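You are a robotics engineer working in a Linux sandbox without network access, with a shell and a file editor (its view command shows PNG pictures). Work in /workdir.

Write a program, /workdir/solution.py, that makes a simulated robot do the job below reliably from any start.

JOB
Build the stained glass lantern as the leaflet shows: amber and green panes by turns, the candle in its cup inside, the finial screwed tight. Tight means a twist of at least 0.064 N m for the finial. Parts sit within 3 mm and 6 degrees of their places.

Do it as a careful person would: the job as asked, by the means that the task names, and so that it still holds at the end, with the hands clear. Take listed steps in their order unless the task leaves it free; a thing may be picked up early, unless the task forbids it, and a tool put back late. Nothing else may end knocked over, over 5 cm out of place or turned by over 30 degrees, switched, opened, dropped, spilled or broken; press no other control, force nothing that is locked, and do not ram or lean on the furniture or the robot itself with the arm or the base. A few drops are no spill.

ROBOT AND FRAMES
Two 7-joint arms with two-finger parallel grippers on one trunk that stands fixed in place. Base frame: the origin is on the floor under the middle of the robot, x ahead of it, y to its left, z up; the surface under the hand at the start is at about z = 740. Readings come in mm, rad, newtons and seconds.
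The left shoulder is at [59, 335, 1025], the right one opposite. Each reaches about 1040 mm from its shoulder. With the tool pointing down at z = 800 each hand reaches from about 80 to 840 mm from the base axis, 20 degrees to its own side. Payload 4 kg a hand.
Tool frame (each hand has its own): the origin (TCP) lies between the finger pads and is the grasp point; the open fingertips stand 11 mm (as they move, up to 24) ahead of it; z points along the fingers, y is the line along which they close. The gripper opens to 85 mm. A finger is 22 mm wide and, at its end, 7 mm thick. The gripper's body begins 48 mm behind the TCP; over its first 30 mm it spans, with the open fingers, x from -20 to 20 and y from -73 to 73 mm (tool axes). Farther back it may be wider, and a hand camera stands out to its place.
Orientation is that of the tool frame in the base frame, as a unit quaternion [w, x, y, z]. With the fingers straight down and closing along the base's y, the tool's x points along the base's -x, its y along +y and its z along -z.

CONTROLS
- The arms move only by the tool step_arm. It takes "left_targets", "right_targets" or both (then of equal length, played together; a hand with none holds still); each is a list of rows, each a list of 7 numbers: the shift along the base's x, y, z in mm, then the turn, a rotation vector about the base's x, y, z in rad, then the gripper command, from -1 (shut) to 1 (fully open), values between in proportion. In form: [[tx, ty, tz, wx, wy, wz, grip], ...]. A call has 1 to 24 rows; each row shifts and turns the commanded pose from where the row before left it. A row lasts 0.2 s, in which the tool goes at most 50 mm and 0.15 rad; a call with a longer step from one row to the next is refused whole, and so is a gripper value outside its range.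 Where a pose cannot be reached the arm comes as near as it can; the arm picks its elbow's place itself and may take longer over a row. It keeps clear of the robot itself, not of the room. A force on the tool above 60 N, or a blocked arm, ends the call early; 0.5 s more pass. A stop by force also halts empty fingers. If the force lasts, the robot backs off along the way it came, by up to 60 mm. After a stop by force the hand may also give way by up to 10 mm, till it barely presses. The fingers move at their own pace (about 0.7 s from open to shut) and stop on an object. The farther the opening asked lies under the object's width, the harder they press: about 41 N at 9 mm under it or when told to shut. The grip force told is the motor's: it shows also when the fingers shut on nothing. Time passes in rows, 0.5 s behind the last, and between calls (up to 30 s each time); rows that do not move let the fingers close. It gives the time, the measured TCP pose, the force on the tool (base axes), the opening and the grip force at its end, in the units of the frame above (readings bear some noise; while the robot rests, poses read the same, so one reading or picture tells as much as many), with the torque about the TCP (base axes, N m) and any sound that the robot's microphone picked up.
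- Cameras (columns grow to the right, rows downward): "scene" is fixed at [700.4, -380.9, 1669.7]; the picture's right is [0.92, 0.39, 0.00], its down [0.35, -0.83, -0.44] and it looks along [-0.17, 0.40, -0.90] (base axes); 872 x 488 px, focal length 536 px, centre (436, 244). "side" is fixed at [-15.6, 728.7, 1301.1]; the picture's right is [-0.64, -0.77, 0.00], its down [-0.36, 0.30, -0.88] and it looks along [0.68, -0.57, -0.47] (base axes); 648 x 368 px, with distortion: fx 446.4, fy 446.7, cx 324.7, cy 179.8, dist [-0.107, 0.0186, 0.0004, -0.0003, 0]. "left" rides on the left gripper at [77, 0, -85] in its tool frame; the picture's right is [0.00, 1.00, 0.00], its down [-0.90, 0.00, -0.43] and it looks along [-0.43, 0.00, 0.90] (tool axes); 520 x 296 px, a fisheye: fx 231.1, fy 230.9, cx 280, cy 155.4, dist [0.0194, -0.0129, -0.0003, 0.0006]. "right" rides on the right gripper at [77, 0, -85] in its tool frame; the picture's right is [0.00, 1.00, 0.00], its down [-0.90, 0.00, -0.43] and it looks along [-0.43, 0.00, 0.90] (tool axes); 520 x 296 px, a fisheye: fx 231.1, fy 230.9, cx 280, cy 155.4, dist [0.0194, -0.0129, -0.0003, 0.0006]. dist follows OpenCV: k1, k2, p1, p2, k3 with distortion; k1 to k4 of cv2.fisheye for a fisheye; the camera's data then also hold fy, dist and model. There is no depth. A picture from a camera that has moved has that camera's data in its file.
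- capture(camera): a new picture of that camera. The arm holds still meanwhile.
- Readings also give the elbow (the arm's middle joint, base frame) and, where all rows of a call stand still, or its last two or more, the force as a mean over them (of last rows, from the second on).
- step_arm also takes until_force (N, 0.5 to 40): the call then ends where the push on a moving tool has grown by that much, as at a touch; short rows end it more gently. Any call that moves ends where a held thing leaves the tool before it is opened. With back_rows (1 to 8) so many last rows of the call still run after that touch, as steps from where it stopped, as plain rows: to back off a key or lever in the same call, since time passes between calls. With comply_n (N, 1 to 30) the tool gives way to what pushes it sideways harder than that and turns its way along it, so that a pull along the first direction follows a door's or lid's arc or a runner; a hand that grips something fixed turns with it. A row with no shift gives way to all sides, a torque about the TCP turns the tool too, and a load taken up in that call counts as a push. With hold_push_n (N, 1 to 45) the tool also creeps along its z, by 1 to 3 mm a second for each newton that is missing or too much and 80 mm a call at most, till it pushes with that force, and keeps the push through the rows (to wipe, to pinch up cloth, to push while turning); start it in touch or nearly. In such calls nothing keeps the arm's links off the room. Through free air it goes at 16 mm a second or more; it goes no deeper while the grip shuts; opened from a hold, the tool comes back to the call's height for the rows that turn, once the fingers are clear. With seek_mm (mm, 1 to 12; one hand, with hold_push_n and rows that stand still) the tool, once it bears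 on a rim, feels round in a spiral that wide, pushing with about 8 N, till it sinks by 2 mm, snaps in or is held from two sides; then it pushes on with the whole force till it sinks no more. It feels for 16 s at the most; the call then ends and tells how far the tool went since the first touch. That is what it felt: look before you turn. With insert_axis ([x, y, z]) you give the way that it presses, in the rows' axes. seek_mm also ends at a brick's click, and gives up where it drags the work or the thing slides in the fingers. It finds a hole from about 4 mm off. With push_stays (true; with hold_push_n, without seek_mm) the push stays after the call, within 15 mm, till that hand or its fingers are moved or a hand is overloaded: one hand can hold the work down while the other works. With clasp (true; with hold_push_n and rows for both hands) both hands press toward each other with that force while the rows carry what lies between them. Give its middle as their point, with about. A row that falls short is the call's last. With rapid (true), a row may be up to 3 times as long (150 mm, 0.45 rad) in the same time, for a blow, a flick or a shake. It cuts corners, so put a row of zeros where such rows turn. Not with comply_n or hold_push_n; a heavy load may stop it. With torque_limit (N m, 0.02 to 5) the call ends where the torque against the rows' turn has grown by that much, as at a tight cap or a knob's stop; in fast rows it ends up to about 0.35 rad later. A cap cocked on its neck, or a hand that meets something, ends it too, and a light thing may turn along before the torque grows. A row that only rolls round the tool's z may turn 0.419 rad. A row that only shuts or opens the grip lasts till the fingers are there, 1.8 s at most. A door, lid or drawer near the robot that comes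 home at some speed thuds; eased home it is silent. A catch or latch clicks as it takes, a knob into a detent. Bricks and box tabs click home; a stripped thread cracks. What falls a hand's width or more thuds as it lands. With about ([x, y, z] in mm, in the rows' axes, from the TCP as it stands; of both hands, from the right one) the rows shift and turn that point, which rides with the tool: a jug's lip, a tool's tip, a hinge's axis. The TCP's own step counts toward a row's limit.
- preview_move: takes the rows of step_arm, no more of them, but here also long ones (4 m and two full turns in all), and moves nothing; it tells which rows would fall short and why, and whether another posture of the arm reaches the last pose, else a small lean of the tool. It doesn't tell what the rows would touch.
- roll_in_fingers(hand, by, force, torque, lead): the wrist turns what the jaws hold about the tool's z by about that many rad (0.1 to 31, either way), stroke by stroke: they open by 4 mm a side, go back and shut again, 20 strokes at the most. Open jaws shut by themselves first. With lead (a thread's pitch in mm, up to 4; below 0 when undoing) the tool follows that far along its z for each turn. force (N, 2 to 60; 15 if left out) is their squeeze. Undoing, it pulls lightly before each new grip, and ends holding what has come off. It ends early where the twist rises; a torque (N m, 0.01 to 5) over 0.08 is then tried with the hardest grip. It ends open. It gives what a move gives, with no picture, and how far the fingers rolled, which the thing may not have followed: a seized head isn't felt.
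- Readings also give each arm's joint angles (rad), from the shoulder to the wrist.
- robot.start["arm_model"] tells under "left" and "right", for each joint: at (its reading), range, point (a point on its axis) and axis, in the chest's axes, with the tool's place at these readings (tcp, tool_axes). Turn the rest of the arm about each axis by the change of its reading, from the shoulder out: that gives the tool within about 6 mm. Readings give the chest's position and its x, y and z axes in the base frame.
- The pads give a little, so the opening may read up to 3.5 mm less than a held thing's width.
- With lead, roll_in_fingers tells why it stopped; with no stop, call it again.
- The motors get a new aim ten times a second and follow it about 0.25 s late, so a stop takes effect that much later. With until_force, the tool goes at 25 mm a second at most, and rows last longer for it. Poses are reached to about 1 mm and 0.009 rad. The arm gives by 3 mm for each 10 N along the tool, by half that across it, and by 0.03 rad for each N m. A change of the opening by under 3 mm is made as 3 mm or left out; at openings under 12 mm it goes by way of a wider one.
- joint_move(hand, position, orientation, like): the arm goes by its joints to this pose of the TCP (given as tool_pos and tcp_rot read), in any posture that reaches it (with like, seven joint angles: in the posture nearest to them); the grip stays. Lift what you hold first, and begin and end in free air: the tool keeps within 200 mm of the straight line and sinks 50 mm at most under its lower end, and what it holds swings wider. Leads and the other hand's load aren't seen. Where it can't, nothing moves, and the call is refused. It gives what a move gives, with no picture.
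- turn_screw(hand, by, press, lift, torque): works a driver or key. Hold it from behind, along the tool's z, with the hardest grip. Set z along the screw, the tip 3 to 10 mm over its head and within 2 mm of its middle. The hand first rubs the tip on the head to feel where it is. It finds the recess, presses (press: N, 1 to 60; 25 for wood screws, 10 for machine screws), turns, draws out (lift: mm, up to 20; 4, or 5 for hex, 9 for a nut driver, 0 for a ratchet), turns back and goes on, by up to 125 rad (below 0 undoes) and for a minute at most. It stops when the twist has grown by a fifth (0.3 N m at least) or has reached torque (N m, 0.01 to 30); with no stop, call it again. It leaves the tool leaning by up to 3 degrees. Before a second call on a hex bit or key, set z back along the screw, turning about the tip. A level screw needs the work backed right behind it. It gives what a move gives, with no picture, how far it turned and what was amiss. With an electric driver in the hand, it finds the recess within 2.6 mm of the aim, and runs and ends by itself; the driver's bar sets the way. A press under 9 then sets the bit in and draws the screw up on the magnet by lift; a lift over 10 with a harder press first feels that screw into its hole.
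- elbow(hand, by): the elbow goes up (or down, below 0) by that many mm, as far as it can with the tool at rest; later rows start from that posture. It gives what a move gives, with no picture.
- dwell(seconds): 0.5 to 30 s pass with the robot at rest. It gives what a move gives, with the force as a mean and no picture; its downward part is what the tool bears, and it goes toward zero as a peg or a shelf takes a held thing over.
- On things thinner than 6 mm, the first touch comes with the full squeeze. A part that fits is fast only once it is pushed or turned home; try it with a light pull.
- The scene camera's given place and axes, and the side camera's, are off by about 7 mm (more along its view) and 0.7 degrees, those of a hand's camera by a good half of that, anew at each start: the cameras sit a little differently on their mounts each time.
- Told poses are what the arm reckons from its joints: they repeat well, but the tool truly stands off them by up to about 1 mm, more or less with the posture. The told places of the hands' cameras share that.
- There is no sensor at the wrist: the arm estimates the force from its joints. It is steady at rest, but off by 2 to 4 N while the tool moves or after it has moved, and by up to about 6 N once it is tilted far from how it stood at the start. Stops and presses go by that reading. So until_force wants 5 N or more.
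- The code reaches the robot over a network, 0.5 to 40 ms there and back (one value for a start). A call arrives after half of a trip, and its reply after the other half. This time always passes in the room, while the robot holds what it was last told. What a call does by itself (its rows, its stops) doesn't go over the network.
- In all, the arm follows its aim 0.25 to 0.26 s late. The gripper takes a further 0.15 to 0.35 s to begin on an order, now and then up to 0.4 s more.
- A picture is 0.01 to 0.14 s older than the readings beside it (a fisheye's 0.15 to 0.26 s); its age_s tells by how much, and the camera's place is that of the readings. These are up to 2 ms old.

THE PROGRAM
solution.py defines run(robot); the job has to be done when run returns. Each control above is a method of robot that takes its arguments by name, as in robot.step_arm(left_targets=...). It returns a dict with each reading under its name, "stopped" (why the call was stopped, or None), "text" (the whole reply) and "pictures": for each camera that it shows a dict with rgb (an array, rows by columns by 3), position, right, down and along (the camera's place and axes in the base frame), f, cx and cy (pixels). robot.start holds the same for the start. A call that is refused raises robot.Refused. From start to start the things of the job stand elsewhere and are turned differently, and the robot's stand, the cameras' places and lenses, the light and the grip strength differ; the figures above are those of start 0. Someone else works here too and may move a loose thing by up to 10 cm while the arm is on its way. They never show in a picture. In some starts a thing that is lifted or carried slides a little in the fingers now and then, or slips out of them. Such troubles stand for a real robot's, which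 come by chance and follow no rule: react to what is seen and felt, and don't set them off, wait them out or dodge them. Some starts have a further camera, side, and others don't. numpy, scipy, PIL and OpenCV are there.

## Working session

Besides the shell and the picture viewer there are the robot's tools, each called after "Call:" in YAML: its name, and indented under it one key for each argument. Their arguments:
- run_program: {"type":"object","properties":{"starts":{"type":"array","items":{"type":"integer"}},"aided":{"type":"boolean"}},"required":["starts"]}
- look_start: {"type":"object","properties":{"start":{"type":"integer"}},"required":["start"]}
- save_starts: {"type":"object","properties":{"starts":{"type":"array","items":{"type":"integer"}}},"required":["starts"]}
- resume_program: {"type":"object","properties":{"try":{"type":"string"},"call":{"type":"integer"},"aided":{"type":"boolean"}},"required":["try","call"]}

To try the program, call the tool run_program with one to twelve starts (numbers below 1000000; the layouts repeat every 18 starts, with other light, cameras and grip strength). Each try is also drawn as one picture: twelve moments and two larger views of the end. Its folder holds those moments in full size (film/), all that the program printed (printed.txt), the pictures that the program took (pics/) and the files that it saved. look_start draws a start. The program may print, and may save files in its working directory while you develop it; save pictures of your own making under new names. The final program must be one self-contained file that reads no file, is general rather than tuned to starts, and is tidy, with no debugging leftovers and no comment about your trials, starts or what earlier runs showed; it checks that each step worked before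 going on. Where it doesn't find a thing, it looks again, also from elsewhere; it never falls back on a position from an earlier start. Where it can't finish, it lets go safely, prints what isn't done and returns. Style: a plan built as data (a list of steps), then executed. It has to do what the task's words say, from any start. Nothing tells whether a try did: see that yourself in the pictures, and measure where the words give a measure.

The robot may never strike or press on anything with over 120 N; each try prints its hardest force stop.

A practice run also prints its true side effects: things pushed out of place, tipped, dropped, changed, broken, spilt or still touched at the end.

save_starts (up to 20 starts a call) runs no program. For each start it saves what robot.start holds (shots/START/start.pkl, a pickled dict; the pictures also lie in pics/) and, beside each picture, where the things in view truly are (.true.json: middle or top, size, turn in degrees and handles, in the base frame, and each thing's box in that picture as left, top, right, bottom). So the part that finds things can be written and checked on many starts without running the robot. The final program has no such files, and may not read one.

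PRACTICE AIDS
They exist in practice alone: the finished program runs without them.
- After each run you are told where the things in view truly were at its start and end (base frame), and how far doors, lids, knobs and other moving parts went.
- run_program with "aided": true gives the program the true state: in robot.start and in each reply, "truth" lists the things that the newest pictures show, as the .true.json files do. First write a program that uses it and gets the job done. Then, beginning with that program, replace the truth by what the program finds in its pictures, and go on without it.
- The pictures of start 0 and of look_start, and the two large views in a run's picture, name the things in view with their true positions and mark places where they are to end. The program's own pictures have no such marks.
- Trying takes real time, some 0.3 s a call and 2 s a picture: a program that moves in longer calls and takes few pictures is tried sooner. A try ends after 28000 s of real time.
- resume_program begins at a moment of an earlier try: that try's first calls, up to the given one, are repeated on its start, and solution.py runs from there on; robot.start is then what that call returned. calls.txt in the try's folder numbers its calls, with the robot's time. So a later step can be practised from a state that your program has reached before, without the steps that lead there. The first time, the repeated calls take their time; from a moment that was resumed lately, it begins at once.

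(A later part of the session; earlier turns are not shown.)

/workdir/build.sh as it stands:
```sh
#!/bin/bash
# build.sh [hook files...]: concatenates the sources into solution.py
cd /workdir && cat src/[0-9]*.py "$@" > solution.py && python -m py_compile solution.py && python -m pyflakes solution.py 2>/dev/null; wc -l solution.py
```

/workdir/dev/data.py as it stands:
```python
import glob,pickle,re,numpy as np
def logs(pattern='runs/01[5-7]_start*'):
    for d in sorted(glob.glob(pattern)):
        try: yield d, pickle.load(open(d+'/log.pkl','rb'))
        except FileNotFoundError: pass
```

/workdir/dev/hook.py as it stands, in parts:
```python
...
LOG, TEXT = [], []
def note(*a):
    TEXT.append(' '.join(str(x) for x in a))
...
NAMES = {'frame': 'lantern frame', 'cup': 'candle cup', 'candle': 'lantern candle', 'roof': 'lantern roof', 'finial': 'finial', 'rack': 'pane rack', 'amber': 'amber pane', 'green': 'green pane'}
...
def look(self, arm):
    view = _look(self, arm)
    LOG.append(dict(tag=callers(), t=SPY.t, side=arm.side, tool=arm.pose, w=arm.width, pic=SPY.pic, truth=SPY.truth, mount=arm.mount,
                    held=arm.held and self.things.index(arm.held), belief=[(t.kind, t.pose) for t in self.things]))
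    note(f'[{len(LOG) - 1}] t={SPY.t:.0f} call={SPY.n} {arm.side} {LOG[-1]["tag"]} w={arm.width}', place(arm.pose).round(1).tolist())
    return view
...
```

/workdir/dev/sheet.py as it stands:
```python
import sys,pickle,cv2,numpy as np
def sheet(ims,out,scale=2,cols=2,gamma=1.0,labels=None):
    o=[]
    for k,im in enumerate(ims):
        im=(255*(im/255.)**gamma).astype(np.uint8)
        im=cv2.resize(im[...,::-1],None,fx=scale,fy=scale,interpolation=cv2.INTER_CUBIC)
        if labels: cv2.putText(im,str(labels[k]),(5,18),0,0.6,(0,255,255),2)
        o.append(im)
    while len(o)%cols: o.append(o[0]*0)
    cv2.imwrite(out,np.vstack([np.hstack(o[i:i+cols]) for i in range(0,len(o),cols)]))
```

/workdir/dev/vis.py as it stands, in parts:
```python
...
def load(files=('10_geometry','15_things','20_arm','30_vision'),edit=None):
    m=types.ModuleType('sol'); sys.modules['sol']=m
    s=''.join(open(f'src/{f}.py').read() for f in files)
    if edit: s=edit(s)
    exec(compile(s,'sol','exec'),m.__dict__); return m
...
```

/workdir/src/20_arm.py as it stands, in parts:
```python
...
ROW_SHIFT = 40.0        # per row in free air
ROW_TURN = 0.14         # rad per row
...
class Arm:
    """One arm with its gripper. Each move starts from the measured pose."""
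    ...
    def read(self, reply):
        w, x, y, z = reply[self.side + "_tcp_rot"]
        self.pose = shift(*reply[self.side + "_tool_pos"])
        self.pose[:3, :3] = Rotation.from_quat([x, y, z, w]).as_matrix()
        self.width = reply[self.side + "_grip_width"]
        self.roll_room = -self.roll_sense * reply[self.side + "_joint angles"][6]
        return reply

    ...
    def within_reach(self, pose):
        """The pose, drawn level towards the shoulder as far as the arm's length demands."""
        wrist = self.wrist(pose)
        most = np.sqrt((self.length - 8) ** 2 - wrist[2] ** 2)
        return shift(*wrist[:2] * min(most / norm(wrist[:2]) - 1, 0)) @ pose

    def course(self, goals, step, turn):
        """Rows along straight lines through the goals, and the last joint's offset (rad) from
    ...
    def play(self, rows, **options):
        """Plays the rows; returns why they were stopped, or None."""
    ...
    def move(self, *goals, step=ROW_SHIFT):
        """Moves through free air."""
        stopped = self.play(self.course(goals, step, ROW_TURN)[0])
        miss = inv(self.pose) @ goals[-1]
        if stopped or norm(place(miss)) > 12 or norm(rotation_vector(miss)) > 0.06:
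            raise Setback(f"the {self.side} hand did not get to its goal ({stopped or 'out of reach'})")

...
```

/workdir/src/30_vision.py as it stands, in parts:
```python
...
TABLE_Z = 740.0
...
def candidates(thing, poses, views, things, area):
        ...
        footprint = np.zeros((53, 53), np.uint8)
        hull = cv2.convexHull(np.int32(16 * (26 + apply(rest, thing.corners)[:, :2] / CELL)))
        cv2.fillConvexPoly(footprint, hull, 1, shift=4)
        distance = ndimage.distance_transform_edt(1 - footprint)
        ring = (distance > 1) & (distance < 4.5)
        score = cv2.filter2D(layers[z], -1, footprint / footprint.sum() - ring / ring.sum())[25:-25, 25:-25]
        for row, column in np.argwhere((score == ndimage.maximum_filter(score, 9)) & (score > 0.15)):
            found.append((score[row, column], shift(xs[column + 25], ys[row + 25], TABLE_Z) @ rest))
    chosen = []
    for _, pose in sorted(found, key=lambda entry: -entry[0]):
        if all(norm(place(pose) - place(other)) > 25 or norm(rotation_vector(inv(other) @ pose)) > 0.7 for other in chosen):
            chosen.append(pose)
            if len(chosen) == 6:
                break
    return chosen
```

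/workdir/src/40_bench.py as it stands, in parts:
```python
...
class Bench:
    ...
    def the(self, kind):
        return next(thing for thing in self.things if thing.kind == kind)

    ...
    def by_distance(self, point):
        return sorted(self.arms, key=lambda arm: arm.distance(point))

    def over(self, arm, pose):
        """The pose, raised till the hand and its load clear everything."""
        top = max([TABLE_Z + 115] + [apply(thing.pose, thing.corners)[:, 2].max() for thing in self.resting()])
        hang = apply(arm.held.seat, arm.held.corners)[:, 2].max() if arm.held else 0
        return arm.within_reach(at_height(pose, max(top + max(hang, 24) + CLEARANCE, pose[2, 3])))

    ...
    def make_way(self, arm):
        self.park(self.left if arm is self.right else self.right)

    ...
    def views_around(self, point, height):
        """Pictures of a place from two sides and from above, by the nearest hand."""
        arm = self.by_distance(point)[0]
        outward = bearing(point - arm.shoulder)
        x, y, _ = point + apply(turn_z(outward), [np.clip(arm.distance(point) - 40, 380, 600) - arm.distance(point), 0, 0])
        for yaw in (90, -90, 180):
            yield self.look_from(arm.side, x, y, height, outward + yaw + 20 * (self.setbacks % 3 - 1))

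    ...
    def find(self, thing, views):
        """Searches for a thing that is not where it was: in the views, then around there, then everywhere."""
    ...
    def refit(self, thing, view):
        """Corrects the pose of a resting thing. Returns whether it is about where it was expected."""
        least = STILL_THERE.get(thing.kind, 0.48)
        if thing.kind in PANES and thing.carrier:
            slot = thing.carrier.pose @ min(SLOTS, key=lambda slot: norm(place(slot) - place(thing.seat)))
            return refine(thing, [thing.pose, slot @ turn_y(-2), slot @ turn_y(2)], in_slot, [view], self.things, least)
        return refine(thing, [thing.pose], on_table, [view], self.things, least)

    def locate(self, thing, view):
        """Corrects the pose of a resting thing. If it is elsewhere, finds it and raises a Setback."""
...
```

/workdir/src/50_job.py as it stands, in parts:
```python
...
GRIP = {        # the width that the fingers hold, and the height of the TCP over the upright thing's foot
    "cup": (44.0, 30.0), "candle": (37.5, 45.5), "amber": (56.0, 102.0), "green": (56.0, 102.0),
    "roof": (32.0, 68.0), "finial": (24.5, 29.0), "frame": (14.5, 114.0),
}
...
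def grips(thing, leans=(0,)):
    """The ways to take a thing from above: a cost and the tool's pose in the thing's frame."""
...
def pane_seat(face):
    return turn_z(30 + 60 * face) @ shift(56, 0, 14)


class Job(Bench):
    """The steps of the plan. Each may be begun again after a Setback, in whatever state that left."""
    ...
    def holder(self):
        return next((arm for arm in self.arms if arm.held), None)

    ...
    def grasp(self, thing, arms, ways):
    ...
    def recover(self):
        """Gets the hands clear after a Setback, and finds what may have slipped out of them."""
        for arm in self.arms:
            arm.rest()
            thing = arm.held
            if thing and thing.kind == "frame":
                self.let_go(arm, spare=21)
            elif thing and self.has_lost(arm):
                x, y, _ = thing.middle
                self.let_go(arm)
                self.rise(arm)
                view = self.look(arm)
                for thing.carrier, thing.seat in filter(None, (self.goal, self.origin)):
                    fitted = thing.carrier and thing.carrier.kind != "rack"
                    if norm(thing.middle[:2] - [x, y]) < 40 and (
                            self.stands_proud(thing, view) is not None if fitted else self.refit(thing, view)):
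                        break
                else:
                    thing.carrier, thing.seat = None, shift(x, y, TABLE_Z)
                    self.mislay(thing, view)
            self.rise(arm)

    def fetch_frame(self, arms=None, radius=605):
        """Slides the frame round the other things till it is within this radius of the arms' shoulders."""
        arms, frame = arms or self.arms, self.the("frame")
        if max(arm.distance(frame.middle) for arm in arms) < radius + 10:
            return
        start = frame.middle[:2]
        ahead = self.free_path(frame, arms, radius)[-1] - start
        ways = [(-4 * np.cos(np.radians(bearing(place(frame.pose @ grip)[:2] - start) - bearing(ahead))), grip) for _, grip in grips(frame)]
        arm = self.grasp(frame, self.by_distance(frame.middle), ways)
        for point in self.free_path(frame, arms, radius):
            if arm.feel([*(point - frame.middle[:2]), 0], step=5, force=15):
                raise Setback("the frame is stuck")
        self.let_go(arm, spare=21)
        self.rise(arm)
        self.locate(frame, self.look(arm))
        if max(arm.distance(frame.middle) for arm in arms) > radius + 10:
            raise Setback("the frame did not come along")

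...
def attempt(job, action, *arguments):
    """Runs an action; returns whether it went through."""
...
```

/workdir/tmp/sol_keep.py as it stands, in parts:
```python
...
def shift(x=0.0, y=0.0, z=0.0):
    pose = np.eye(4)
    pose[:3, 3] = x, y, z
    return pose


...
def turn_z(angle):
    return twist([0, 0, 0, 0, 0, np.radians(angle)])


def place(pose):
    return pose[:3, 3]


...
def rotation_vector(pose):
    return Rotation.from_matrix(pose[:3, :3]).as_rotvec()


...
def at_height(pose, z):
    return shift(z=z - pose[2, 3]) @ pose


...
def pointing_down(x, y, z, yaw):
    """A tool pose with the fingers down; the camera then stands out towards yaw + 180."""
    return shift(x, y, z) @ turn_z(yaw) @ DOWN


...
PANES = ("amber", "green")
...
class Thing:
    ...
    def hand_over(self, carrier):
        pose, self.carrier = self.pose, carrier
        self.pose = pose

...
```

```bash
cd /workdir && grep -v "^\[.*look_from<survey" runs/020_start36/notes.txt | cut -c1-175 | head -90 | grep -v "fit r\(oof\|ack\) on_table OK"; echo; grep -B8 -A16 "SETBACK something slipped" runs/020_start47/notes.txt | cut -c1-250;  grep -B4 -A12 "SETBACK something slipped" runs/020_start42/notes.txt | cut -c1-250
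```

```text
== survey t 0
   fit frame on_table OK [0.31, 0.85, 0.04, 0.04] moved [645.1, 87.4, 740.0] err [-0.9, -0.6, 0.5] tilt 0/0.0
   fit cup on_table OK [0.75, 0.22, 0.21, 0.26, 0.22, 0.22] moved [493.2, 73.7, 740.0] err [-0.8, -0.3, 0.0] tilt 0/0.0
   fit finial on_table OK [0.95, 0.78, 0.2, 0.95, 0.78, 0.95] moved [733.1, -233.0, 752.1] err [-0.5, -1.4, 0.1] tilt 89/90.0
   fit candle on_table FAIL [0.59, 0.52, 0.66, 0.56, 0.48, 0.66] moved [0.0, 0.0, 0.0] err [-682.0, 71.0, -740.0] tilt 0/0.0
SETBACK no candle is seen
== recover t 42.8
== survey t 48.7
   fit frame on_table OK [0.32, 0.86, 0.04] moved [645.9, 87.6, 740.0] err [-0.1, -0.4, 0.5] tilt 0/0.0
   fit cup on_table OK [0.9, 0.42, 0.43, 0.23, 0.21, 0.37] moved [492.8, 72.6, 740.0] err [-1.2, -1.4, -0.0] tilt 0/0.0
   fit finial on_table OK [0.87, 0.75, 0.32, 0.86, 0.77, 0.88] moved [733.1, -233.5, 752.1] err [-0.5, -1.8, 0.1] tilt 89/90.0
   fit candle on_table FAIL [0.59, 0.66, 0.55, 0.64, 0.61, 0.59] moved [0.0, 0.0, 0.0] err [-682.0, 71.0, -740.0] tilt 0/0.0
SETBACK no candle is seen
== recover t 91.1
== survey t 96.8
   fit frame on_table OK [0.31, 0.9, 0.02] moved [646.1, 86.9, 740.0] err [0.1, -1.1, 0.5] tilt 0/0.0
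   fit cup on_table OK [0.79, 0.39, 0.32, 0.31, 0.38, 0.37] moved [493.1, 73.4, 740.0] err [-0.9, -0.6, -0.0] tilt 0/0.0
   fit finial on_table OK [0.95, 0.34, 0.77, 0.93, 0.74, 0.94] moved [733.8, -232.7, 752.1] err [-0.2, -0.8, 0.1] tilt 89/90.0
   fit candle on_table OK [0.66, 0.57, 0.72, 0.58, 0.51, 0.54] moved [664.6, -76.7, 758.6] err [2.7, 0.3, -2.4] tilt 0/90.0
== fit_round cup 34.0 t 138.8
[24] t=148 call=93 left grasp<take<pick<fit_round w=65.4 [493.4, 73.8, 904.0]
   fit cup on_table OK [0.7] moved [0.3, 0.3, -0.0] err [-0.5, -0.3, -0.0] tilt 0/0.0
[25] t=151 call=96 left grasp<take<pick<fit_round w=65.4 [493.2, 73.9, 815.1]
   fit cup on_table OK [0.65] moved [0.2, 0.1, -0.0] err [-0.3, -0.2, -0.0] tilt 0/0.0
[26] t=157 call=101 left grasp<take<pick<fit_round w=44.5 [493.4, 73.7, 769.1]
   fit cup on_table OK [0.75] moved [0.1, 0.6, 0.0] err [-0.2, 0.4, -0.0] tilt 0/0.0
[27] t=164 call=107 left look_at_load<insert<fit_round w=44.5 [645.5, 87.9, 908.3]
   fit cup in_hand OK [0.69, 0.69, 0.12, 0.18] moved [-0.1, 0.4, 0.1] err [-0.5, 0.3, 0.3] tilt 0/0.4
   fit frame on_table OK [0.87] moved [-0.3, 0.3, -0.0] err [-1.1, -0.2, 0.5] tilt 0/0.0
   lower short 0.2
[28] t=178 call=118 left leave<fit_round w=56.2 [645.5, 87.4, 904.1]
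   fit frame on_table OK [0.8] moved [-0.0, -0.2, 0.0] err [-1.1, -0.4, 0.5] tilt 0/0.0
   fit cup in_seat OK [0.77, 0.78, 0.79] moved [0.1, -0.2, 2.3] err [-0.1, -0.6, 2.3] tilt 0/0.0
== fit_round candle 37.0 t 177.9
   >> preview_move 177.9 can_pass<can_tip<lay_for_tipping<stand_up ['left hand would fall short: row 2, 3 (row 2: the arm would meet the other arm; short by 4.0 mm and 0.017 r
   >> preview_move 177.9 can_pass<can_tip<lay_for_tipping<stand_up ['left hand would fall short: row 2, 3, 4, 5, 6 (row 2: the arm would meet the other arm; short by 15.0 mm a
[29] t=190 call=139 right grasp<take<lay_for_tipping<stand_up w=58.5 [684.8, -70.2, 903.7]
   fit candle on_table OK [0.6] moved [-1.7, -1.3, -0.0] err [0.9, -0.8, -2.4] tilt 0/90.0
[30] t=192 call=142 right grasp<take<lay_for_tipping<stand_up w=58.5 [682.9, -71.7, 819.2]
   fit candle on_table OK [0.5] moved [-3.4, -0.9, -0.0] err [-2.4, -2.2, -2.4] tilt 0/90.0
[31] t=200 call=149 right grasp<take<lay_for_tipping<stand_up w=38.0 [680.1, -73.7, 774.8]
   fit candle on_table OK [0.64] moved [-0.6, -3.5, -0.0] err [-3.7, -1.7, -2.4] tilt 0/90.0
[32] t=209 call=156 right look_at_load<set_down<carry_to<lay_for_tipping w=38.0 [370.3, -58.5, 913.9]
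   fit candle in_hand OK [0.42, 0.44, 0.43, 0.14] moved [0.1, -0.4, -2.1] err [4.0, 2.5, -4.4] tilt 0/89.9
   lower short -2.1
[33] t=234 call=171 left grasp<stand_up<pick<fit_round w=59.7 [368.4, -61.3, 903.7]
   fit candle on_table FAIL [0.42] moved [0.0, 0.0, 0.0] err [4.4, 2.7, -2.4] tilt 0/90.0
   fit candle on_table OK [1.0, 0.52, 0.53, 0.56, 0.54, 0.54] moved [-21.6, -16.0, -18.6] err [-0.8, -0.3, -0.0] tilt 0/0.0
SETBACK the candle was not where it had been
== recover t 233.9
== fit_round candle 37.0 t 235.6
[34] t=244 call=179 left grasp<take<pick<fit_round w=59.7 [368.8, -61.3, 904.0]
   fit candle on_table OK [0.97] moved [0.0, 0.6, 0.0] err [-0.7, 0.3, 0.0] tilt 0/0.0
[35] t=246 call=182 left grasp<take<pick<fit_round w=59.7 [366.8, -60.4, 830.5]
   fit candle on_table OK [0.89] moved [-0.1, 0.3, 0.0] err [-0.9, 0.6, 0.0] tilt 0/0.0
[36] t=253 call=189 left grasp<take<pick<fit_round w=38.0 [367.1, -60.6, 786.0]
   fit candle on_table OK [0.89] moved [-0.2, 0.5, 0.0] err [-1.0, -0.1, 0.0] tilt 0/0.0
[37] t=259 call=195 left look_at_load<insert<fit_round w=38.0 [644.6, 88.9, 925.7]
   fit candle in_hand OK [0.84, 0.85, 0.32, 0.28] moved [-0.1, 0.5, 0.5] err [-1.1, -0.7, 0.1] tilt 0/0.3
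   fit frame on_table OK [0.81] moved [-0.3, -0.0, 0.0] err [-1.4, -0.5, 0.5] tilt 0/0.0
   lower short 1.5
[38] t=272 call=205 left leave<fit_round w=49.8 [645.9, 87.6, 904.3]
   fit frame on_table OK [0.75] moved [0.1, 0.1, -0.0] err [-1.3, -0.3, 0.5] tilt 0/0.0
   fit candle in_seat OK [0.96, 0.96, 0.95] moved [0.3, 0.7, 2.0] err [-0.9, -0.5, 1.0] tilt 0/0.5
== fetch_frame t 272.0
[39] t=276 call=210 left grasp<fetch_frame w=35.7 [639.9, 26.2, 903.8]
   fit frame on_table OK [0.9] moved [0.1, 0.1, -0.0] err [-1.2, -0.2, 0.5] tilt 0/0.0
[40] t=284 call=217 left grasp<fetch_frame w=14.8 [641.1, 26.0, 854.5]
   fit frame on_table OK [0.87] moved [-0.1, 0.9, -0.0] err [-0.1, 1.2, 0.5] tilt 0/0.0
SETBACK something slipped out of the left hand
== recover t 291.7
== fetch_frame t 296.1
== fit_pane amber 0 t 296.1
[41] t=300 call=232 left grasp<take<pick<fit_pane w=71.8 [587.6, 281.3, 904.0]
   fit amber in_slot OK [0.77, 0.78, 0.75] moved [0.6, -0.0, -0.0] err [-0.3, 0.0, -0.0] tilt 2/1.4
[42] t=306 call=237 left grasp<take<pick<fit_pane w=55.9 [589.5, 279.4, 851.1]
   fit amber in_slot OK [0.81, 0.82, 0.82] moved [0.4, 0.2, -0.0] err [0.0, -0.1, -0.0] tilt 2/1.4
[43] t=312 call=243 left look_at_load<insert<fit_pane w=55.9 [588.4, 51.0, 982.6]
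   fit amber in_hand OK [0.68, 0.68, 0.41, 0.4] moved [-0.2, 0.4, 0.1] err [-0.7, 0.1, 0.6] tilt 1/0.4
   fit frame on_table FAIL [0.15] moved [0.0, 0.0, 0.0] err [-44.5, -9.0, 0.5] tilt 0/0.0

   fit green in_seat OK [0.88, 0.86, 0.87] moved [-0.0, -0.4, -1.4] err [0.4, -0.8, -1.4] tilt 0/0.1
== fit_pane green 5 t 355.0
[47] t=359 call=287 right grasp<take<pick<fit_pane w=72.2 [730.5, -176.5, 904.3]
   fit rack on_table OK [0.82] moved [-0.4, 0.2, 0.0] err [0.2, 0.1, -0.0] tilt 0/0.0
   fit green in_slot OK [0.93, 0.93, 0.93] moved [-0.1, -0.0, -0.0] err [0.5, 0.2, -0.1] tilt 2/1.9
[48] t=367 call=294 right grasp<take<pick<fit_pane w=55.9 [733.3, -176.5, 849.6]
   fit green in_slot OK [0.91, 0.91, 0.92] moved [-0.0, -0.9, 0.0] err [0.6, -0.5, -0.1] tilt 2/2.1
   >> step_arm 371.0 move<travel<insert<fit_pane ['heard: thud']
SETBACK something slipped out of the right hand
== recover t 371.0
[49] t=376 call=304 right recover w=68.1 [675.2, -138.5, 1010.4]
   fit green on_table OK [0.92, 0.91, 0.92, 0.91, 0.93, 0.34] moved [-28.8, 122.0, 2.0] err [-0.3, -0.1, 0.0] tilt 90/90.0
== fit_pane green 5 t 375.9
SETBACK a green pane lies flat
== recover t 375.9
== fit_pane green 5 t 377.6
SETBACK a green pane lies flat
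== recover t 377.6
== put_down t 379.0
== fit_pane green 5 t 379.0
SETBACK a green pane lies flat
== recover t 379.0
== fit_pane green 5 t 380.5
SETBACK a green pane lies flat
== recover t 380.5
   fit rack on_table OK [0.62] moved [0.8, 0.6, -0.0] err [0.6, 3.0, 0.0] tilt 0/0.0
   fit green in_slot OK [0.71, 0.72, 0.71] moved [0.1, -0.2, -0.0] err [0.8, 2.7, -0.0] tilt 2/2.1
[34] t=244 call=199 right grasp<take<pick<fit_pane w=56.1 [608.1, -198.5, 850.5]
   fit green in_slot OK [0.81, 0.81, 0.82] moved [0.4, 0.5, -0.0] err [1.3, 2.3, -0.0] tilt 2/2.2
SETBACK something slipped out of the right hand
== recover t 245.8
[35] t=250 call=206 right recover w=68.4 [608.8, -198.5, 913.3]
   fit green in_slot OK [0.74, 0.74, 0.74] moved [-0.2, 0.5, 0.0] err [1.1, 2.7, -0.0] tilt 2/2.2
== fit_pane green 1 t 250.4
[36] t=258 call=211 right grasp<take<pick<fit_pane w=72.3 [609.0, -198.4, 903.8]
   fit rack on_table OK [0.85] moved [0.6, -1.0, -0.0] err [1.2, 2.1, 0.0] tilt 0/0.0
   fit green in_slot OK [0.9, 0.9, 0.9] moved [-0.1, 0.2, 0.0] err [1.3, 2.1, -0.0] tilt 2/1.7
[37] t=263 call=216 right grasp<take<pick<fit_pane w=56.1 [608.2, -198.1, 849.4]
   fit green in_slot OK [0.86, 0.85, 0.85] moved [-0.4, 0.1, 0.0] err [-0.2, 1.5, -0.0] tilt 2/1.6
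[38] t=273 call=223 right look_at_load<insert<fit_pane w=56.1 [524.8, 31.2, 980.5]
   fit green in_hand OK [0.89, 0.9, 0.91, 0.51] moved [1.0, 0.7, -5.2] err [-0.1, 2.3, -0.1] tilt 1/0.5
   fit frame on_table OK [0.82] moved [0.6, 3.8, -0.0] err [-0.7, 3.9, 0.5] tilt 0/0.0
```

```bash
cd /workdir && cat > dev/drop.py <<'E'

# ---- dev: drop experiment
import random
def drop(job, kind, face):
    frame = job.the('frame')
    c = [t for t in job.things if t.kind == kind and t.carrier is not frame and not getattr(t, 'gone', 0)]
    thing = c[0]; thing.gone = 1
    arm = job.grasp(thing, job.by_distance(thing.middle), grips(thing, (0, -12, 12)))
    arm.move(shift(z=32) @ arm.pose, step=10)
    job.make_way(arm)
    up = job.over(arm, arm.pose)
    to = at_height(shift(*(place(frame.pose @ pane_seat(face)) if kind in PANES else frame.middle) - place(up)) @ up, up[2, 3]) @ turn_z(random.uniform(-60, 60))
    u = random.random()
    rows = arm.course([up], ROW_SHIFT / 2, ROW_TURN)[0]
    if u > 0.4:
        arm.move(up); rows = arm.course([arm.within_reach(to)], ROW_SHIFT, ROW_TURN)[0]
    k = random.randrange(max(len(rows) - 1, 1))
    for r in rows[k:]: r[6] = (GRIP[kind][0] + 10) / 42.5 - 1
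    arm.grip = rows[-1][6]
    arm.play(rows)
    thing.hand_over(None); arm.held = None
    job.robot.dwell(seconds=2)
    where = thing.middle if u > 0.4 else place(up)
    mid = (place(up) + place(arm.pose)) / 2; mid[2] = TABLE_Z
    thing.seat = shift(0, 2000, 0)
    for view in job.views_around(mid, 260): LOG[-1]['tag'] = 'dropped ' + kind
    T = [t for t in SPY.truth if t['name'] == NAMES[kind]]
    note('DROP', kind, 'rise' if u <= 0.4 else 'travel', k, len(rows), [(t['centre'], t['tilt']) for t in T])
PLAN = [("s", Job.survey, ()), ("c", drop, ("cup", 0)), ("c", drop, ("candle", 0)), ("f", Job.fetch_frame, ()),
        *(("p", drop, (c, f)) for c, fs in (("amber", (0, 2, 4)), ("green", (1, 3, 5))) for f in fs), ("r", drop, ("roof", 0))]
def carry_out(job, action, arguments):
    for job.setbacks in range(1 if action is drop else 4):
        if attempt(job, action, *arguments): break
        attempt(job, Job.recover)
        arm = job.holder()
        if arm: attempt(job, put_down)
    return True
E
python - <<'E'
p='/workdir/src/30_vision.py'; s=open(p).read()
a=s.index('    chosen = []\n    for _, pose in sorted(found')
s=s[:a]+'''    chosen = []
    for _, pose in sorted(found, key=lambda entry: -entry[0]):
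        alike = [other for other in chosen if abs(other[2, 2] - pose[2, 2]) < 0.5]
        if len(alike) < 5 and all(norm(place(pose) - place(other)) > 25 or norm(rotation_vector(inv(other) @ pose)) > 0.7
                                  for other in alike):
            chosen.append(pose)
    return chosen
'''
open(p,'w').write(s)
p='/workdir/src/50_job.py'; s=open(p).read()
s=s.replace('''        self.locate(frame, self.look(arm))
        if max(''','''        view = self.look(arm)
        if not self.refit(frame, view):
            self.find(frame, [view])
        if max(''')
open(p,'w').write(s)
E
./build.sh dev/hook.py dev/drop.py
```

```text
1432 solution.py
```

Call:
run_program:
  starts: [54,55,57,58,60,62]
  aided: true

```text
start 54: the program ran to its end; ended at 394 s after 293 calls; force stops 0; side effects: ln green was dropped, not set down; ln amber was dropped, not set down; ln green was dropped, not set down; picture: runs/021_start54/film.png
truly, at the start (base frame, mm): lantern frame middle [646.0, 88.0, 797.0], turned 85.0 degrees; candle cup middle [494.0, 74.0, 752.0], turned -109.0 degrees; lantern candle middle [682.0, -71.0, 761.0], turned -141.0 degrees; amber pane middle [589.0, 280.0, 798.0], turned -105.0 degrees; amber pane middle [636.0, 267.0, 798.0], turned -105.0 degrees; amber pane middle [682.0, 255.0, 798.0], turned -105.0 degrees; green pane middle [563.0, -201.0, 798.0], turned -117.0 degrees; green pane middle [606.0, -224.0, 798.0], turned -117.0 degrees; green pane middle [648.0, -246.0, 798.0], turned -117.0 degrees; lantern roof middle [519.0, 448.0, 778.0], turned 81.0 degrees; finial middle [725.0, -253.0, 752.0], turned 68.0 degrees; pane rack middle [604.0, -223.0, 754.0], turned -117.0 degrees;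 pane rack middle [634.0, 268.0, 754.0], turned -105.0 degrees
truly, at the end (base frame, mm): lantern frame middle [562.0, 1.0, 797.0], turned 59.0 degrees; candle cup middle [482.0, 102.0, 752.0], turned -138.0 degrees; lantern candle middle [701.0, -102.0, 761.0], turned 136.0 degrees; amber pane middle [585.0, 281.0, 798.0], turned -105.0 degrees; amber pane middle [602.0, 257.0, 812.0], turned -94.0 degrees; amber pane middle [684.0, 102.0, 742.0], turned 116.0 degrees; green pane middle [535.0, -149.0, 760.0], turned -53.0 degrees; green pane middle [552.0, -110.0, 752.0], turned -174.0 degrees; green pane middle [638.0, -131.0, 742.0], turned 174.0 degrees; lantern roof middle [519.0, 442.0, 778.0], turned 75.0 degrees; finial middle [725.0, -253.0, 752.0], turned 68.0 degrees; pane rack middle [634.0, 268.0, 754.0], turned -105.0 degrees; pane rack middle [603.0, -223.0, 754.0], turned -117.0 degrees
[22] fetch_frame | the frame did not come along
[36] drop amber 4 | the fingers met something at the amber pane
The lantern is built.

start 55: the program ran to its end; ended at 370 s after 269 calls; force stops 0; side effects: ln green was dropped, not set down; ln green was dropped, not set down; ln roof was dropped, not set down; picture: runs/021_start55/film.png
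truly, at the start (base frame, mm): lantern frame middle [596.0, 2.0, 797.0], turned -167.0 degrees; candle cup middle [533.0, 147.0, 752.0], turned -143.0 degrees; lantern candle middle [443.0, 6.0, 761.0], turned 25.0 degrees; amber pane middle [502.0, 310.0, 798.0], turned -93.0 degrees; amber pane middle [550.0, 308.0, 798.0], turned -93.0 degrees; amber pane middle [598.0, 305.0, 798.0], turned -93.0 degrees; green pane middle [540.0, -159.0, 798.0], turned -95.0 degrees; green pane middle [588.0, -163.0, 798.0], turned -95.0 degrees; green pane middle [636.0, -167.0, 798.0], turned -95.0 degrees; lantern roof middle [693.0, 503.0, 778.0], turned 164.0 degrees; finial middle [450.0, -264.0, 752.0], turned 112.0 degrees; pane rack middle [548.0, 308.0, 754.0], turned -93.0 degrees; pane rack middle [586.0, -163.0, 754.0], turned -95.0 degrees; lantern leaflet middle [828.0, 173.0, 873.0], turned -85.0 degrees
truly, at the end (base frame, mm): lantern frame middle [561.0, -5.0, 797.0], turned -172.0 degrees; candle cup middle [549.0, 42.0, 778.0], turned -76.0 degrees; lantern candle middle [444.0, 25.0, 761.0], turned 29.0 degrees; amber pane middle [502.0, 310.0, 798.0], turned -94.0 degrees; amber pane middle [547.0, 308.0, 798.0], turned -93.0 degrees; amber pane middle [598.0, 303.0, 798.0], turned -94.0 degrees; green pane middle [583.0, -24.0, 781.0], turned 151.0 degrees; green pane middle [583.0, -163.0, 798.0], turned -95.0 degrees; green pane middle [584.0, -79.0, 783.0], turned 78.0 degrees; lantern roof middle [659.0, 399.0, 788.0], turned 92.0 degrees; finial middle [450.0, -264.0, 752.0], turned 112.0 degrees; pane rack middle [547.0, 307.0, 754.0], turned -94.0 degrees; lantern leaflet middle [835.0, 172.0, 873.0], turned -87.0 degrees; pane rack middle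 [586.0, -163.0, 754.0], turned -95.0 degrees
[24] drop amber 0 | something slipped out of the left hand
The lantern is built.

start 57: the program ran to its end; ended at 392 s after 278 calls; force stops 0; side effects: ln candle on the floor; ln green was dropped, not set down; ln green was dropped, not set down; ln amber was dropped, not set down; ln green was dropped, not set down; ln roof was dropped, not set down; picture: runs/021_start57/film.png
truly, at the start (base frame, mm): lantern frame middle [669.0, 61.0, 797.0], turned 148.0 degrees; candle cup middle [424.0, 29.0, 752.0], turned -128.0 degrees; lantern candle middle [511.0, -150.0, 761.0], turned 168.0 degrees; amber pane middle [512.0, 246.0, 798.0], turned -63.0 degrees; amber pane middle [555.0, 269.0, 798.0], turned -63.0 degrees; amber pane middle [597.0, 291.0, 798.0], turned -63.0 degrees; green pane middle [644.0, -232.0, 798.0], turned -113.0 degrees; green pane middle [688.0, -251.0, 798.0], turned -113.0 degrees; green pane middle [732.0, -270.0, 798.0], turned -113.0 degrees; lantern roof middle [625.0, 485.0, 778.0], turned -19.0 degrees; finial middle [596.0, -449.0, 752.0], turned 150.0 degrees; pane rack middle [553.0, 268.0, 754.0], turned -63.0 degrees; pane rack middle [687.0, -251.0, 754.0], turned -113.0 degrees
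truly, at the end (base frame, mm): lantern frame middle [564.0, -8.0, 797.0], turned 137.0 degrees; candle cup middle [418.0, 33.0, 752.0], turned -132.0 degrees; lantern candle middle [1032.0, -448.0, 19.0], turned -149.0 degrees; amber pane middle [677.0, 88.0, 742.0], turned -105.0 degrees; amber pane middle [536.0, 77.0, 770.0], turned 11.0 degrees; amber pane middle [597.0, 291.0, 798.0], turned -63.0 degrees; green pane middle [590.0, -193.0, 768.0], turned -13.0 degrees; green pane middle [682.0, -87.0, 742.0], turned -2.0 degrees; green pane middle [581.0, -118.0, 742.0], turned -72.0 degrees; lantern roof middle [619.0, 413.0, 778.0], turned -34.0 degrees; finial middle [596.0, -449.0, 752.0], turned 150.0 degrees; pane rack middle [553.0, 268.0, 754.0], turned -63.0 degrees
[34] drop amber 4 | the rack was not where it had been
The lantern is built.

start 58: the program ran to its end; ended at 336 s after 252 calls; force stops 0; side effects: none; picture: runs/021_start58/film.png
truly, at the start (base frame, mm): lantern frame middle [604.0, 61.0, 797.0], turned 105.0 degrees; candle cup middle [420.0, 265.0, 752.0], turned -128.0 degrees; lantern candle middle [416.0, 123.0, 761.0], turned -51.0 degrees; amber pane middle [608.0, 382.0, 798.0], turned -116.0 degrees; amber pane middle [651.0, 361.0, 798.0], turned -116.0 degrees; amber pane middle [694.0, 340.0, 798.0], turned -116.0 degrees; green pane middle [477.0, -117.0, 798.0], turned -77.0 degrees; green pane middle [524.0, -106.0, 798.0], turned -77.0 degrees; green pane middle [570.0, -95.0, 798.0], turned -77.0 degrees; lantern roof middle [629.0, 555.0, 778.0], turned -79.0 degrees; finial middle [341.0, -203.0, 752.0], turned 147.0 degrees; pane rack middle [522.0, -107.0, 754.0], turned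 -77.0 degrees
truly, at the end (base frame, mm): lantern frame middle [533.0, 46.0, 797.0], turned 108.0 degrees; candle cup middle [424.0, 258.0, 752.0], turned -126.0 degrees; lantern candle middle [421.0, 112.0, 761.0], turned -49.0 degrees; amber pane middle [604.0, 371.0, 804.0], turned -117.0 degrees; amber pane middle [736.0, 457.0, 742.0], turned -42.0 degrees; amber pane middle [592.0, 279.0, 768.0], turned 40.0 degrees; green pane middle [397.0, 21.0, 742.0], turned -178.0 degrees; green pane middle [522.0, -20.0, 777.0], turned -9.0 degrees; green pane middle [570.0, -96.0, 798.0], turned -76.0 degrees; lantern roof middle [681.0, 634.0, 778.0], turned -77.0 degrees; finial middle [341.0, -203.0, 752.0], turned 147.0 degrees; pane rack middle [649.0, 361.0, 754.0], turned -116.0 degrees; pane rack middle [522.0, -107.0, 754.0], turned -77.0 degrees
[39] drop green 1 | something slipped out of the right hand
[52] drop roof 0 | the roof was not where it had been
The lantern is built.

start 60: the program ran to its end; ended at 348 s after 255 calls; force stops 0; side effects: ln green was dropped, not set down; ln green was dropped, not set down; ln green was dropped, not set down; ln amber was dropped, not set down; ln amber was dropped, not set down; picture: runs/021_start60/film.png
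truly, at the start (base frame, mm): lantern frame middle [628.0, 48.0, 797.0], turned -71.0 degrees; candle cup middle [445.0, 167.0, 752.0], turned 46.0 degrees; lantern candle middle [431.0, 0.0, 761.0], turned -62.0 degrees; amber pane middle [579.0, 219.0, 798.0], turned -76.0 degrees; amber pane middle [626.0, 231.0, 798.0], turned -76.0 degrees; amber pane middle [672.0, 243.0, 798.0], turned -76.0 degrees; green pane middle [605.0, -201.0, 798.0], turned -96.0 degrees; green pane middle [653.0, -206.0, 798.0], turned -96.0 degrees; green pane middle [701.0, -211.0, 798.0], turned -96.0 degrees; lantern roof middle [625.0, 384.0, 778.0], turned -88.0 degrees; finial middle [383.0, -220.0, 752.0], turned 38.0 degrees; pane rack middle [651.0, -206.0, 754.0], turned -96.0 degrees; pane rack middle [624.0, 231.0, 754.0], turned -76.0 degrees
truly, at the end (base frame, mm): lantern frame middle [563.0, -9.0, 797.0], turned -74.0 degrees; candle cup middle [486.0, 118.0, 752.0], turned 61.0 degrees; lantern candle middle [488.0, -80.0, 759.0], turned -53.0 degrees; amber pane middle [584.0, 4.0, 798.0], turned -68.0 degrees; amber pane middle [585.0, 12.0, 782.0], turned 29.0 degrees; amber pane middle [673.0, 242.0, 798.0], turned -76.0 degrees; green pane middle [626.0, -115.0, 756.0], turned 31.0 degrees; green pane middle [572.0, -327.0, 742.0], turned -15.0 degrees; green pane middle [550.0, -159.0, 742.0], turned 150.0 degrees; lantern roof middle [625.0, 384.0, 778.0], turned -88.0 degrees; finial middle [383.0, -220.0, 752.0], turned 38.0 degrees; pane rack middle [651.0, -206.0, 754.0], turned -96.0 degrees
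[52] drop roof 0 | the right hand did not get to its goal (stopped in row 8 (right hand): the arm was blocked (upper arm on something outside); the commanded pose is now the measured one)
The lantern is built.

start 62: the program ran to its end; ended at 373 s after 282 calls; force stops 0; side effects: ln amber was dropped, not set down; ln green was dropped, not set down; ln green was dropped, not set down; picture: runs/021_start62/film.png
truly, at the start (base frame, mm): lantern frame middle [681.0, 66.0, 797.0], turned 48.0 degrees; candle cup middle [508.0, 175.0, 752.0], turned 123.0 degrees; lantern candle middle [418.0, 62.0, 761.0], turned -80.0 degrees; amber pane middle [658.0, 287.0, 798.0], turned -85.0 degrees; amber pane middle [705.0, 290.0, 798.0], turned -85.0 degrees; amber pane middle [753.0, 294.0, 798.0], turned -85.0 degrees; green pane middle [522.0, -156.0, 798.0], turned -79.0 degrees; green pane middle [569.0, -146.0, 798.0], turned -79.0 degrees; green pane middle [616.0, -137.0, 798.0], turned -79.0 degrees; lantern roof middle [480.0, 515.0, 778.0], turned -176.0 degrees; finial middle [538.0, -284.0, 752.0], turned -61.0 degrees; pane rack middle [567.0, -147.0, 754.0], turned -79.0 degrees; pane rack middle [704.0, 290.0, 754.0], turned -85.0 degrees; lantern leaflet middle [906.0, 90.0, 873.0], turned -90.0 degrees
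truly, at the end (base frame, mm): lantern frame middle [566.0, -2.0, 797.0], turned 40.0 degrees; candle cup middle [508.0, 171.0, 752.0], turned 112.0 degrees; lantern candle middle [612.0, 1.0, 778.0], turned -47.0 degrees; amber pane middle [626.0, -78.0, 769.0], turned -135.0 degrees; amber pane middle [676.0, 190.0, 742.0], turned 2.0 degrees; amber pane middle [695.0, 64.0, 742.0], turned -163.0 degrees; green pane middle [538.0, 6.0, 782.0], turned 134.0 degrees; green pane middle [566.0, -148.0, 798.0], turned -79.0 degrees; green pane middle [616.0, -137.0, 798.0], turned -79.0 degrees; lantern roof middle [481.0, 515.0, 778.0], turned -173.0 degrees; finial middle [538.0, -284.0, 752.0], turned -61.0 degrees; pane rack middle [703.0, 291.0, 754.0], turned -85.0 degrees; pane rack middle [567.0, -147.0, 754.0], turned -79.0 degrees
[22] fetch_frame | the frame did not come along
[52] drop green 5 | the rack was not where it had been
[55] drop roof 0 | something slipped out of the left hand
The lantern is built.
```

```bash
cd /workdir && for s in 55 58 62; do grep -B3 -A5 "SETBACK something slipped" runs/021_start$s/notes.txt | cut -c1-200; echo; done; grep -B7 -A3 "upper arm" runs/021_start60/notes.txt | cut -c1-200 | head -14; grep -B9 "did not come along" runs/021_start54/notes.txt | cut -c1-200
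```

```text
   fit amber in_slot OK [0.53, 0.53, 0.53] moved [-0.2, -0.1, -0.0] err [-1.3, -0.3, -0.0] tilt 2/1.9
[24] t=142 call=109 left grasp<drop w=56.0 [501.7, 310.0, 850.9]
   fit amber in_slot OK [0.86, 0.85, 0.86] moved [-0.2, -0.0, 0.0] err [-1.0, -0.0, -0.0] tilt 2/2.4
SETBACK something slipped out of the left hand
== recover t 143.5
[25] t=147 call=115 left recover w=68.8 [502.4, 309.9, 912.9]
   fit amber in_slot OK [0.51, 0.48, 0.5] moved [0.1, 0.1, -0.0] err [-1.5, -0.9, -0.0] tilt 2/1.8
== drop amber 2 t 148.2
[26] t=151 call=121 left grasp<drop w=72.7 [547.8, 307.1, 903.7]

   fit green in_slot OK [0.86, 0.85, 0.87] moved [-0.1, -0.1, -0.0] err [-0.6, -1.6, -0.1] tilt 2/2.1
[39] t=250 call=183 right grasp<drop w=56.0 [572.0, -96.6, 851.3]
   fit green in_slot OK [0.97, 0.97, 0.97] moved [0.3, -1.1, -0.0] err [-1.3, -1.4, -0.1] tilt 2/2.0
SETBACK something slipped out of the right hand
== recover t 250.9
[40] t=256 call=190 right recover w=68.4 [573.6, -96.2, 913.5]
   fit green in_slot OK [0.83, 0.84, 0.86] moved [-0.0, 0.9, -0.1] err [-0.4, -1.3, -0.1] tilt 2/1.9
== drop green 3 t 255.8
[41] t=258 call=195 right grasp<drop w=72.4 [521.0, -107.9, 903.8]

   fit roof on_table OK [0.97] moved [0.3, -0.0, -0.0] err [0.8, 0.1, 0.0] tilt 0/0.0
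[55] t=366 call=274 left grasp<drop w=31.4 [480.0, 515.7, 808.3]
   fit roof on_table OK [0.92] moved [-0.1, 0.3, 0.0] err [0.7, -0.4, 0.0] tilt 0/0.0
SETBACK something slipped out of the left hand
== recover t 367.4
[56] t=372 call=281 left recover w=44.0 [480.4, 516.0, 903.9]
   fit roof on_table OK [0.98] moved [0.4, -1.2, 0.0] err [0.1, -0.6, 0.0] tilt 0/0.0

   fit green in_slot OK [0.93, 0.92, 0.92] moved [-0.3, 1.9, 0.0] err [-0.5, 2.2, -0.0] tilt 2/1.8
   >> step_arm 320.6 drop ['right hand out of reach, approached as far as the arm can: row 8 (row 8: joint 7 at its end (1 is at the shoulder); short by 13.0 mm and 0.07 rad)', 'heard: thud']
[50] t=333 call=246 right look_from<views_around<drop w=66.0 [574.3, -117.6, 998.9]
[51] t=339 call=249 right look_from<views_around<drop w=66.0 [576.7, -117.7, 998.5]
[52] t=343 call=252 right look_from<views_around<drop w=66.0 [575.9, -117.5, 999.6]
DROP green travel 2 8 [([626.0, -115.0, 756.0], 87), ([572.0, -327.0, 742.0], 90), ([550.0, -159.0, 742.0], 90)]
== drop roof 0 t 342.6
   >> step_arm 346.3 move<park<make_way<choose_grip ['the right upper arm leant on something, up to 34 N']
SETBACK the right hand did not get to its goal (stopped in row 8 (right hand): the arm was blocked (upper arm on something outside); the commanded pose is now the measured one)
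== recover t 346.3
DROP candle travel 1 5 [([701.0, -102.0, 761.0], 180)]
== fetch_frame t 121.2
[20] t=127 call=91 left grasp<fetch_frame w=35.6 [639.7, 26.5, 902.9]
   fit frame on_table OK [0.97] moved [-0.2, 0.2, -0.0] err [-1.0, -0.3, 0.5] tilt 0/0.0
[21] t=134 call=98 left grasp<fetch_frame w=14.8 [641.1, 26.2, 853.8]
   fit frame on_table OK [0.9] moved [-0.0, 0.7, -0.0] err [0.1, 0.1, 0.5] tilt 0/0.0
[22] t=146 call=108 left fetch_frame w=35.3 [548.1, -60.9, 904.4]
   fit frame on_table FAIL [0.32] moved [0.0, 0.0, 0.0] err [-31.7, 4.4, 0.5] tilt 0/0.0
   fit frame on_table OK [0.92, 0.93, 0.08, 0.3] moved [30.8, -4.6, 0.0] err [-1.0, -0.1, 0.5] tilt 0/0.0
SETBACK the frame did not come along
```

```bash
cd /workdir && grep -h "DROP" runs/021_start*/notes.txt | cut -c1-210 | grep -v "amber\|green" ; cat dev/vis.py | head -70
```

```text
DROP cup travel 0 7 [([482.0, 102.0, 752.0], 0)]
DROP candle travel 1 5 [([701.0, -102.0, 761.0], 180)]
DROP roof rise 1 6 [([519.0, 442.0, 778.0], 0)]
DROP cup travel 1 4 [([583.0, 48.0, 779.0], 89)]
DROP candle rise 2 6 [([444.0, 25.0, 761.0], 0)]
DROP roof travel 8 43 [([659.0, 399.0, 788.0], 8)]
DROP cup rise 4 6 [([418.0, 33.0, 752.0], 0)]
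DROP candle travel 4 6 [([596.0, -83.0, 759.0], 90)]
DROP roof travel 4 38 [([619.0, 413.0, 778.0], 0)]
DROP cup rise 2 6 [([424.0, 258.0, 752.0], 0)]
DROP candle rise 1 6 [([421.0, 112.0, 761.0], 0)]
DROP cup travel 0 7 [([486.0, 118.0, 752.0], 0)]
DROP candle travel 2 6 [([490.0, -77.0, 759.0], 90)]
DROP cup rise 0 6 [([508.0, 171.0, 752.0], 0)]
DROP candle travel 5 7 [([730.0, 78.0, 779.0], 166)]
import os; os.environ['OMP_NUM_THREADS']='1'
"""dev helpers: load the sources, build views and true scenes from logs"""
import sys,types,pickle,numpy as np,cv2
sys.path.insert(0,'dev')
from data import *
from sheet import sheet
np.set_printoptions(precision=2,suppress=True,linewidth=220)
def load(files=('10_geometry','15_things','20_arm','30_vision'),edit=None):
    m=types.ModuleType('sol'); sys.modules['sol']=m
    s=''.join(open(f'src/{f}.py').read() for f in files)
    if edit: s=edit(s)
    exec(compile(s,'sol','exec'),m.__dict__); return m
S=load()
class FakeArm:
    def __init__(s,side): s.side=side; s.mount=np.eye(4); s.whites=[]
def mkview(e,arms):
    a=arms[e['side']]; a.pose=e['tool']; a.width=e['w']; v=S.View(a,e['pic']); v.raw=e['pic']['rgb']; v.tag=e['tag']; return v
KIND={'lantern frame':'frame','candle cup':'cup','lantern candle':'candle','lantern roof':'roof','finial':'finial','pane rack':'rack','amber pane':'amber','green pane':'green'}
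def true_things(truth,lying_ok=True):
    out=[]
    for t in truth:
        k=KIND.get(t['name'])
        if not k: continue
        yaw=t['yaw']+(90 if k in('amber','green','rack') else 0)
        if t['tilt']>45 and k=='finial' and lying_ok: P=S.shift(*t['centre'])@S.turn_z(yaw)@S.turn_y(-90)@S.shift(z=-23)
        elif t['tilt']>20: continue
        else:
            P=S.shift(*t['centre'])@S.turn_z(yaw)@S.shift(z=-t['size'][2]/2)
            if abs(P[2,3]-740)<1.1: P[2,3]=740
        out.append(S.Thing(k,P))
    return out
def survey_truth(L):
    T={}
    for e in L[:8]:
        for t in e['truth']: T[(t['name'],)+tuple(np.round(np.array(t['centre'][:2])/1).tolist())]=t
    out=[]
    for t in T.values():
        if not any(o['name']==t['name'] and np.linalg.norm(np.subtract(o['centre'],t['centre']))<10 for o in out): out.append(t)
    return out
def draw(view,things,which=None,scale=3,crop=None,gamma=0.75):
    im=(255*(view.raw/255.)**gamma).astype(np.uint8)
    im=cv2.resize(im,None,fx=scale,fy=scale,interpolation=cv2.INTER_CUBIC)
    for t in (which or things):
        o=S.Outline(t,view,things)
        if len(o.points)<1: continue
        px,n=o.pixels(); off,cl,ok,_=o.measure(1.5)
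        for p,c in zip(px,ok):
            cv2.circle(im,tuple(np.round(((p+.5)*scale-.5)*16).astype(int).tolist()),14,(0,255,0) if c>.5 else (255,0,0),-1,cv2.LINE_AA,4)
    if crop is not None:
        x0,y0,x1,y1=[int(c*scale) for c in crop]; im=im[y0:y1,x0:x1]
    return im
on_table=S.on_table
```

```bash
cd /workdir && cp solution.py tmp/sol_keep.py && cat src/10_geometry.py src/15_things.py src/20_arm.py > solution.py && cat >> solution.py <<'E'
def run(robot):
    import pickle
    s = robot.start
    r = robot.step_arm(right_targets=[[0,0,0,0,0,0,0.5]])
    full = pickle.load(open('/workdir/shots/6/start.pkl','rb')) if False else None
    print('arm_model' in s)
    def show(r): print(r['right_tool_pos'], r['right_joint angles'], r['right_elbow'], r['stopped'])
    show(r)
    arm = Arm(robot, 'right'); arm.read(r)
    rows = arm.course([pointing_down(330, -370, 1010, -90)], 40, .14)[0]
    for k in range(0, len(rows), 2):
        r = robot.step_arm(right_targets=rows[k:k+2]); show(r)
        if r['stopped']: break
    show(robot.elbow(hand='right', by=100))
    show(robot.elbow(hand='right', by=100))
E
python - <<'E'
import pickle,numpy as np
for n in (0,6,7,12):
    s=pickle.load(open(f'/workdir/shots/{n}/start.pkl','rb')); m=s['arm_model']['right']
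    if n==0: print({k:np.round(v,2).tolist() for k,v in m.items()})
    print(s['chest position'], s['right_elbow'], s['left_elbow'])
E
```

```text
Traceback (most recent call last):
  File "<stdin>", line 4, in <module>
numpy._core._exceptions._UFuncOutputCastingError: Cannot cast ufunc 'multiply' output from dtype('float64') to dtype('bool') with casting rule 'same_kind'
```

Call:
resume_program:
  try: "021_start60"
  call: 252

```text
start 60: the program ran to its end; ended at 352 s after 7 calls; force stops 0; side effects: ln amber was dropped, not set down; ln amber was dropped, not set down; ln green was dropped, not set down; ln green was dropped, not set down; ln green was dropped, not set down; picture: runs/022_start60/film.png
truly, at the start (base frame, mm): lantern frame middle [628.0, 48.0, 797.0], turned -71.0 degrees; candle cup middle [445.0, 167.0, 752.0], turned 46.0 degrees; lantern candle middle [431.0, 0.0, 761.0], turned -62.0 degrees; amber pane middle [579.0, 219.0, 798.0], turned -76.0 degrees; amber pane middle [626.0, 231.0, 798.0], turned -76.0 degrees; amber pane middle [672.0, 243.0, 798.0], turned -76.0 degrees; green pane middle [605.0, -201.0, 798.0], turned -96.0 degrees; green pane middle [653.0, -206.0, 798.0], turned -96.0 degrees; green pane middle [701.0, -211.0, 798.0], turned -96.0 degrees; lantern roof middle [625.0, 384.0, 778.0], turned -88.0 degrees; finial middle [383.0, -220.0, 752.0], turned 38.0 degrees; pane rack middle [651.0, -206.0, 754.0], turned -96.0 degrees; pane rack middle [624.0, 231.0, 754.0], turned -76.0 degrees
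truly, at the end (base frame, mm): lantern frame middle [563.0, -9.0, 797.0], turned -74.0 degrees; candle cup middle [486.0, 118.0, 752.0], turned 61.0 degrees; lantern candle middle [488.0, -80.0, 759.0], turned -53.0 degrees; amber pane middle [584.0, 4.0, 798.0], turned -68.0 degrees; amber pane middle [585.0, 12.0, 782.0], turned 29.0 degrees; amber pane middle [673.0, 242.0, 798.0], turned -76.0 degrees; green pane middle [626.0, -115.0, 756.0], turned 31.0 degrees; green pane middle [572.0, -327.0, 742.0], turned -15.0 degrees; green pane middle [550.0, -159.0, 742.0], turned 150.0 degrees; lantern roof middle [625.0, 384.0, 778.0], turned -88.0 degrees; finial middle [383.0, -220.0, 752.0], turned 38.0 degrees; pane rack middle [651.0, -206.0, 754.0], turned -96.0 degrees
True
[575.7, -117.6, 999.6] [-0.091, 0.929, -1.272, 1.086, 0.869, 1.644, -0.873] [391.0, -370.1, 1282.1] None
[530.4, -163.1, 1001.8] [-0.284, 0.874, -1.4, 1.337, 0.86, 1.592, -0.672] [362.8, -429.0, 1299.1] None
[486.2, -209.3, 1003.2] [-0.475, 0.853, -1.545, 1.534, 0.859, 1.576, -0.447] [333.0, -483.1, 1306.1] None
[442.1, -255.0, 1005.5] [-0.667, 0.866, -1.716, 1.702, 0.862, 1.595, -0.215] [301.0, -535.0, 1302.1] None
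[430.1, -262.6, 1006.5] [-0.716, 0.794, -1.674, 1.733, 0.798, 1.536, -0.079] [275.0, -533.0, 1324.0] stopped in row 2 (right hand): the arm was blocked (upper arm on something outside); the commanded pose is now the measured one
[430.0, -262.6, 1006.7] [-0.564, 0.356, -1.005, 1.737, 0.33, 1.225, 0.44] [175.0, -413.0, 1421.0] None
[429.9, -262.6, 1006.6] [-0.438, 0.297, -0.803, 1.74, 0.239, 1.201, 0.536] [164.1, -387.0, 1428.0] None
```

```bash
cd /workdir && cp tmp/sol_keep.py solution.py && cat > tmp/ortho.py <<'E'
import pickle,numpy as np,cv2
tiles=[]
for n in range(18):
    s=pickle.load(open(f'shots/{n}/start.pkl','rb')); p=s['pictures']['scene']
    xs=np.arange(1100,100,-5.); ys=np.arange(-300,-900,-5.)
    X,Y=np.meshgrid(xs,ys,indexing='ij'); P=np.stack([X,Y,740+0*X],-1)-p['position']
    u=p['cx']+p['f']*(P@p['right'])/(P@p['along']); v=p['cy']+p['f']*(P@p['down'])/(P@p['along'])
    im=cv2.remap(p['rgb'],u.astype('f4'),v.astype('f4'),cv2.INTER_LINEAR)
    for y in (-500,-600,-700): im[::4,int((-300-y)/5)]=(255,0,0)
    cv2.putText(im,str(n),(2,12),0,.45,(255,255,0)); tiles.append(cv2.copyMakeBorder(im,1,1,1,1,0))
cv2.imwrite('tmp/ortho.png',np.vstack([np.hstack(tiles[:9]),np.hstack(tiles[9:])])[...,::-1])
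E
python tmp/ortho.py
```

```text
(no output)
```

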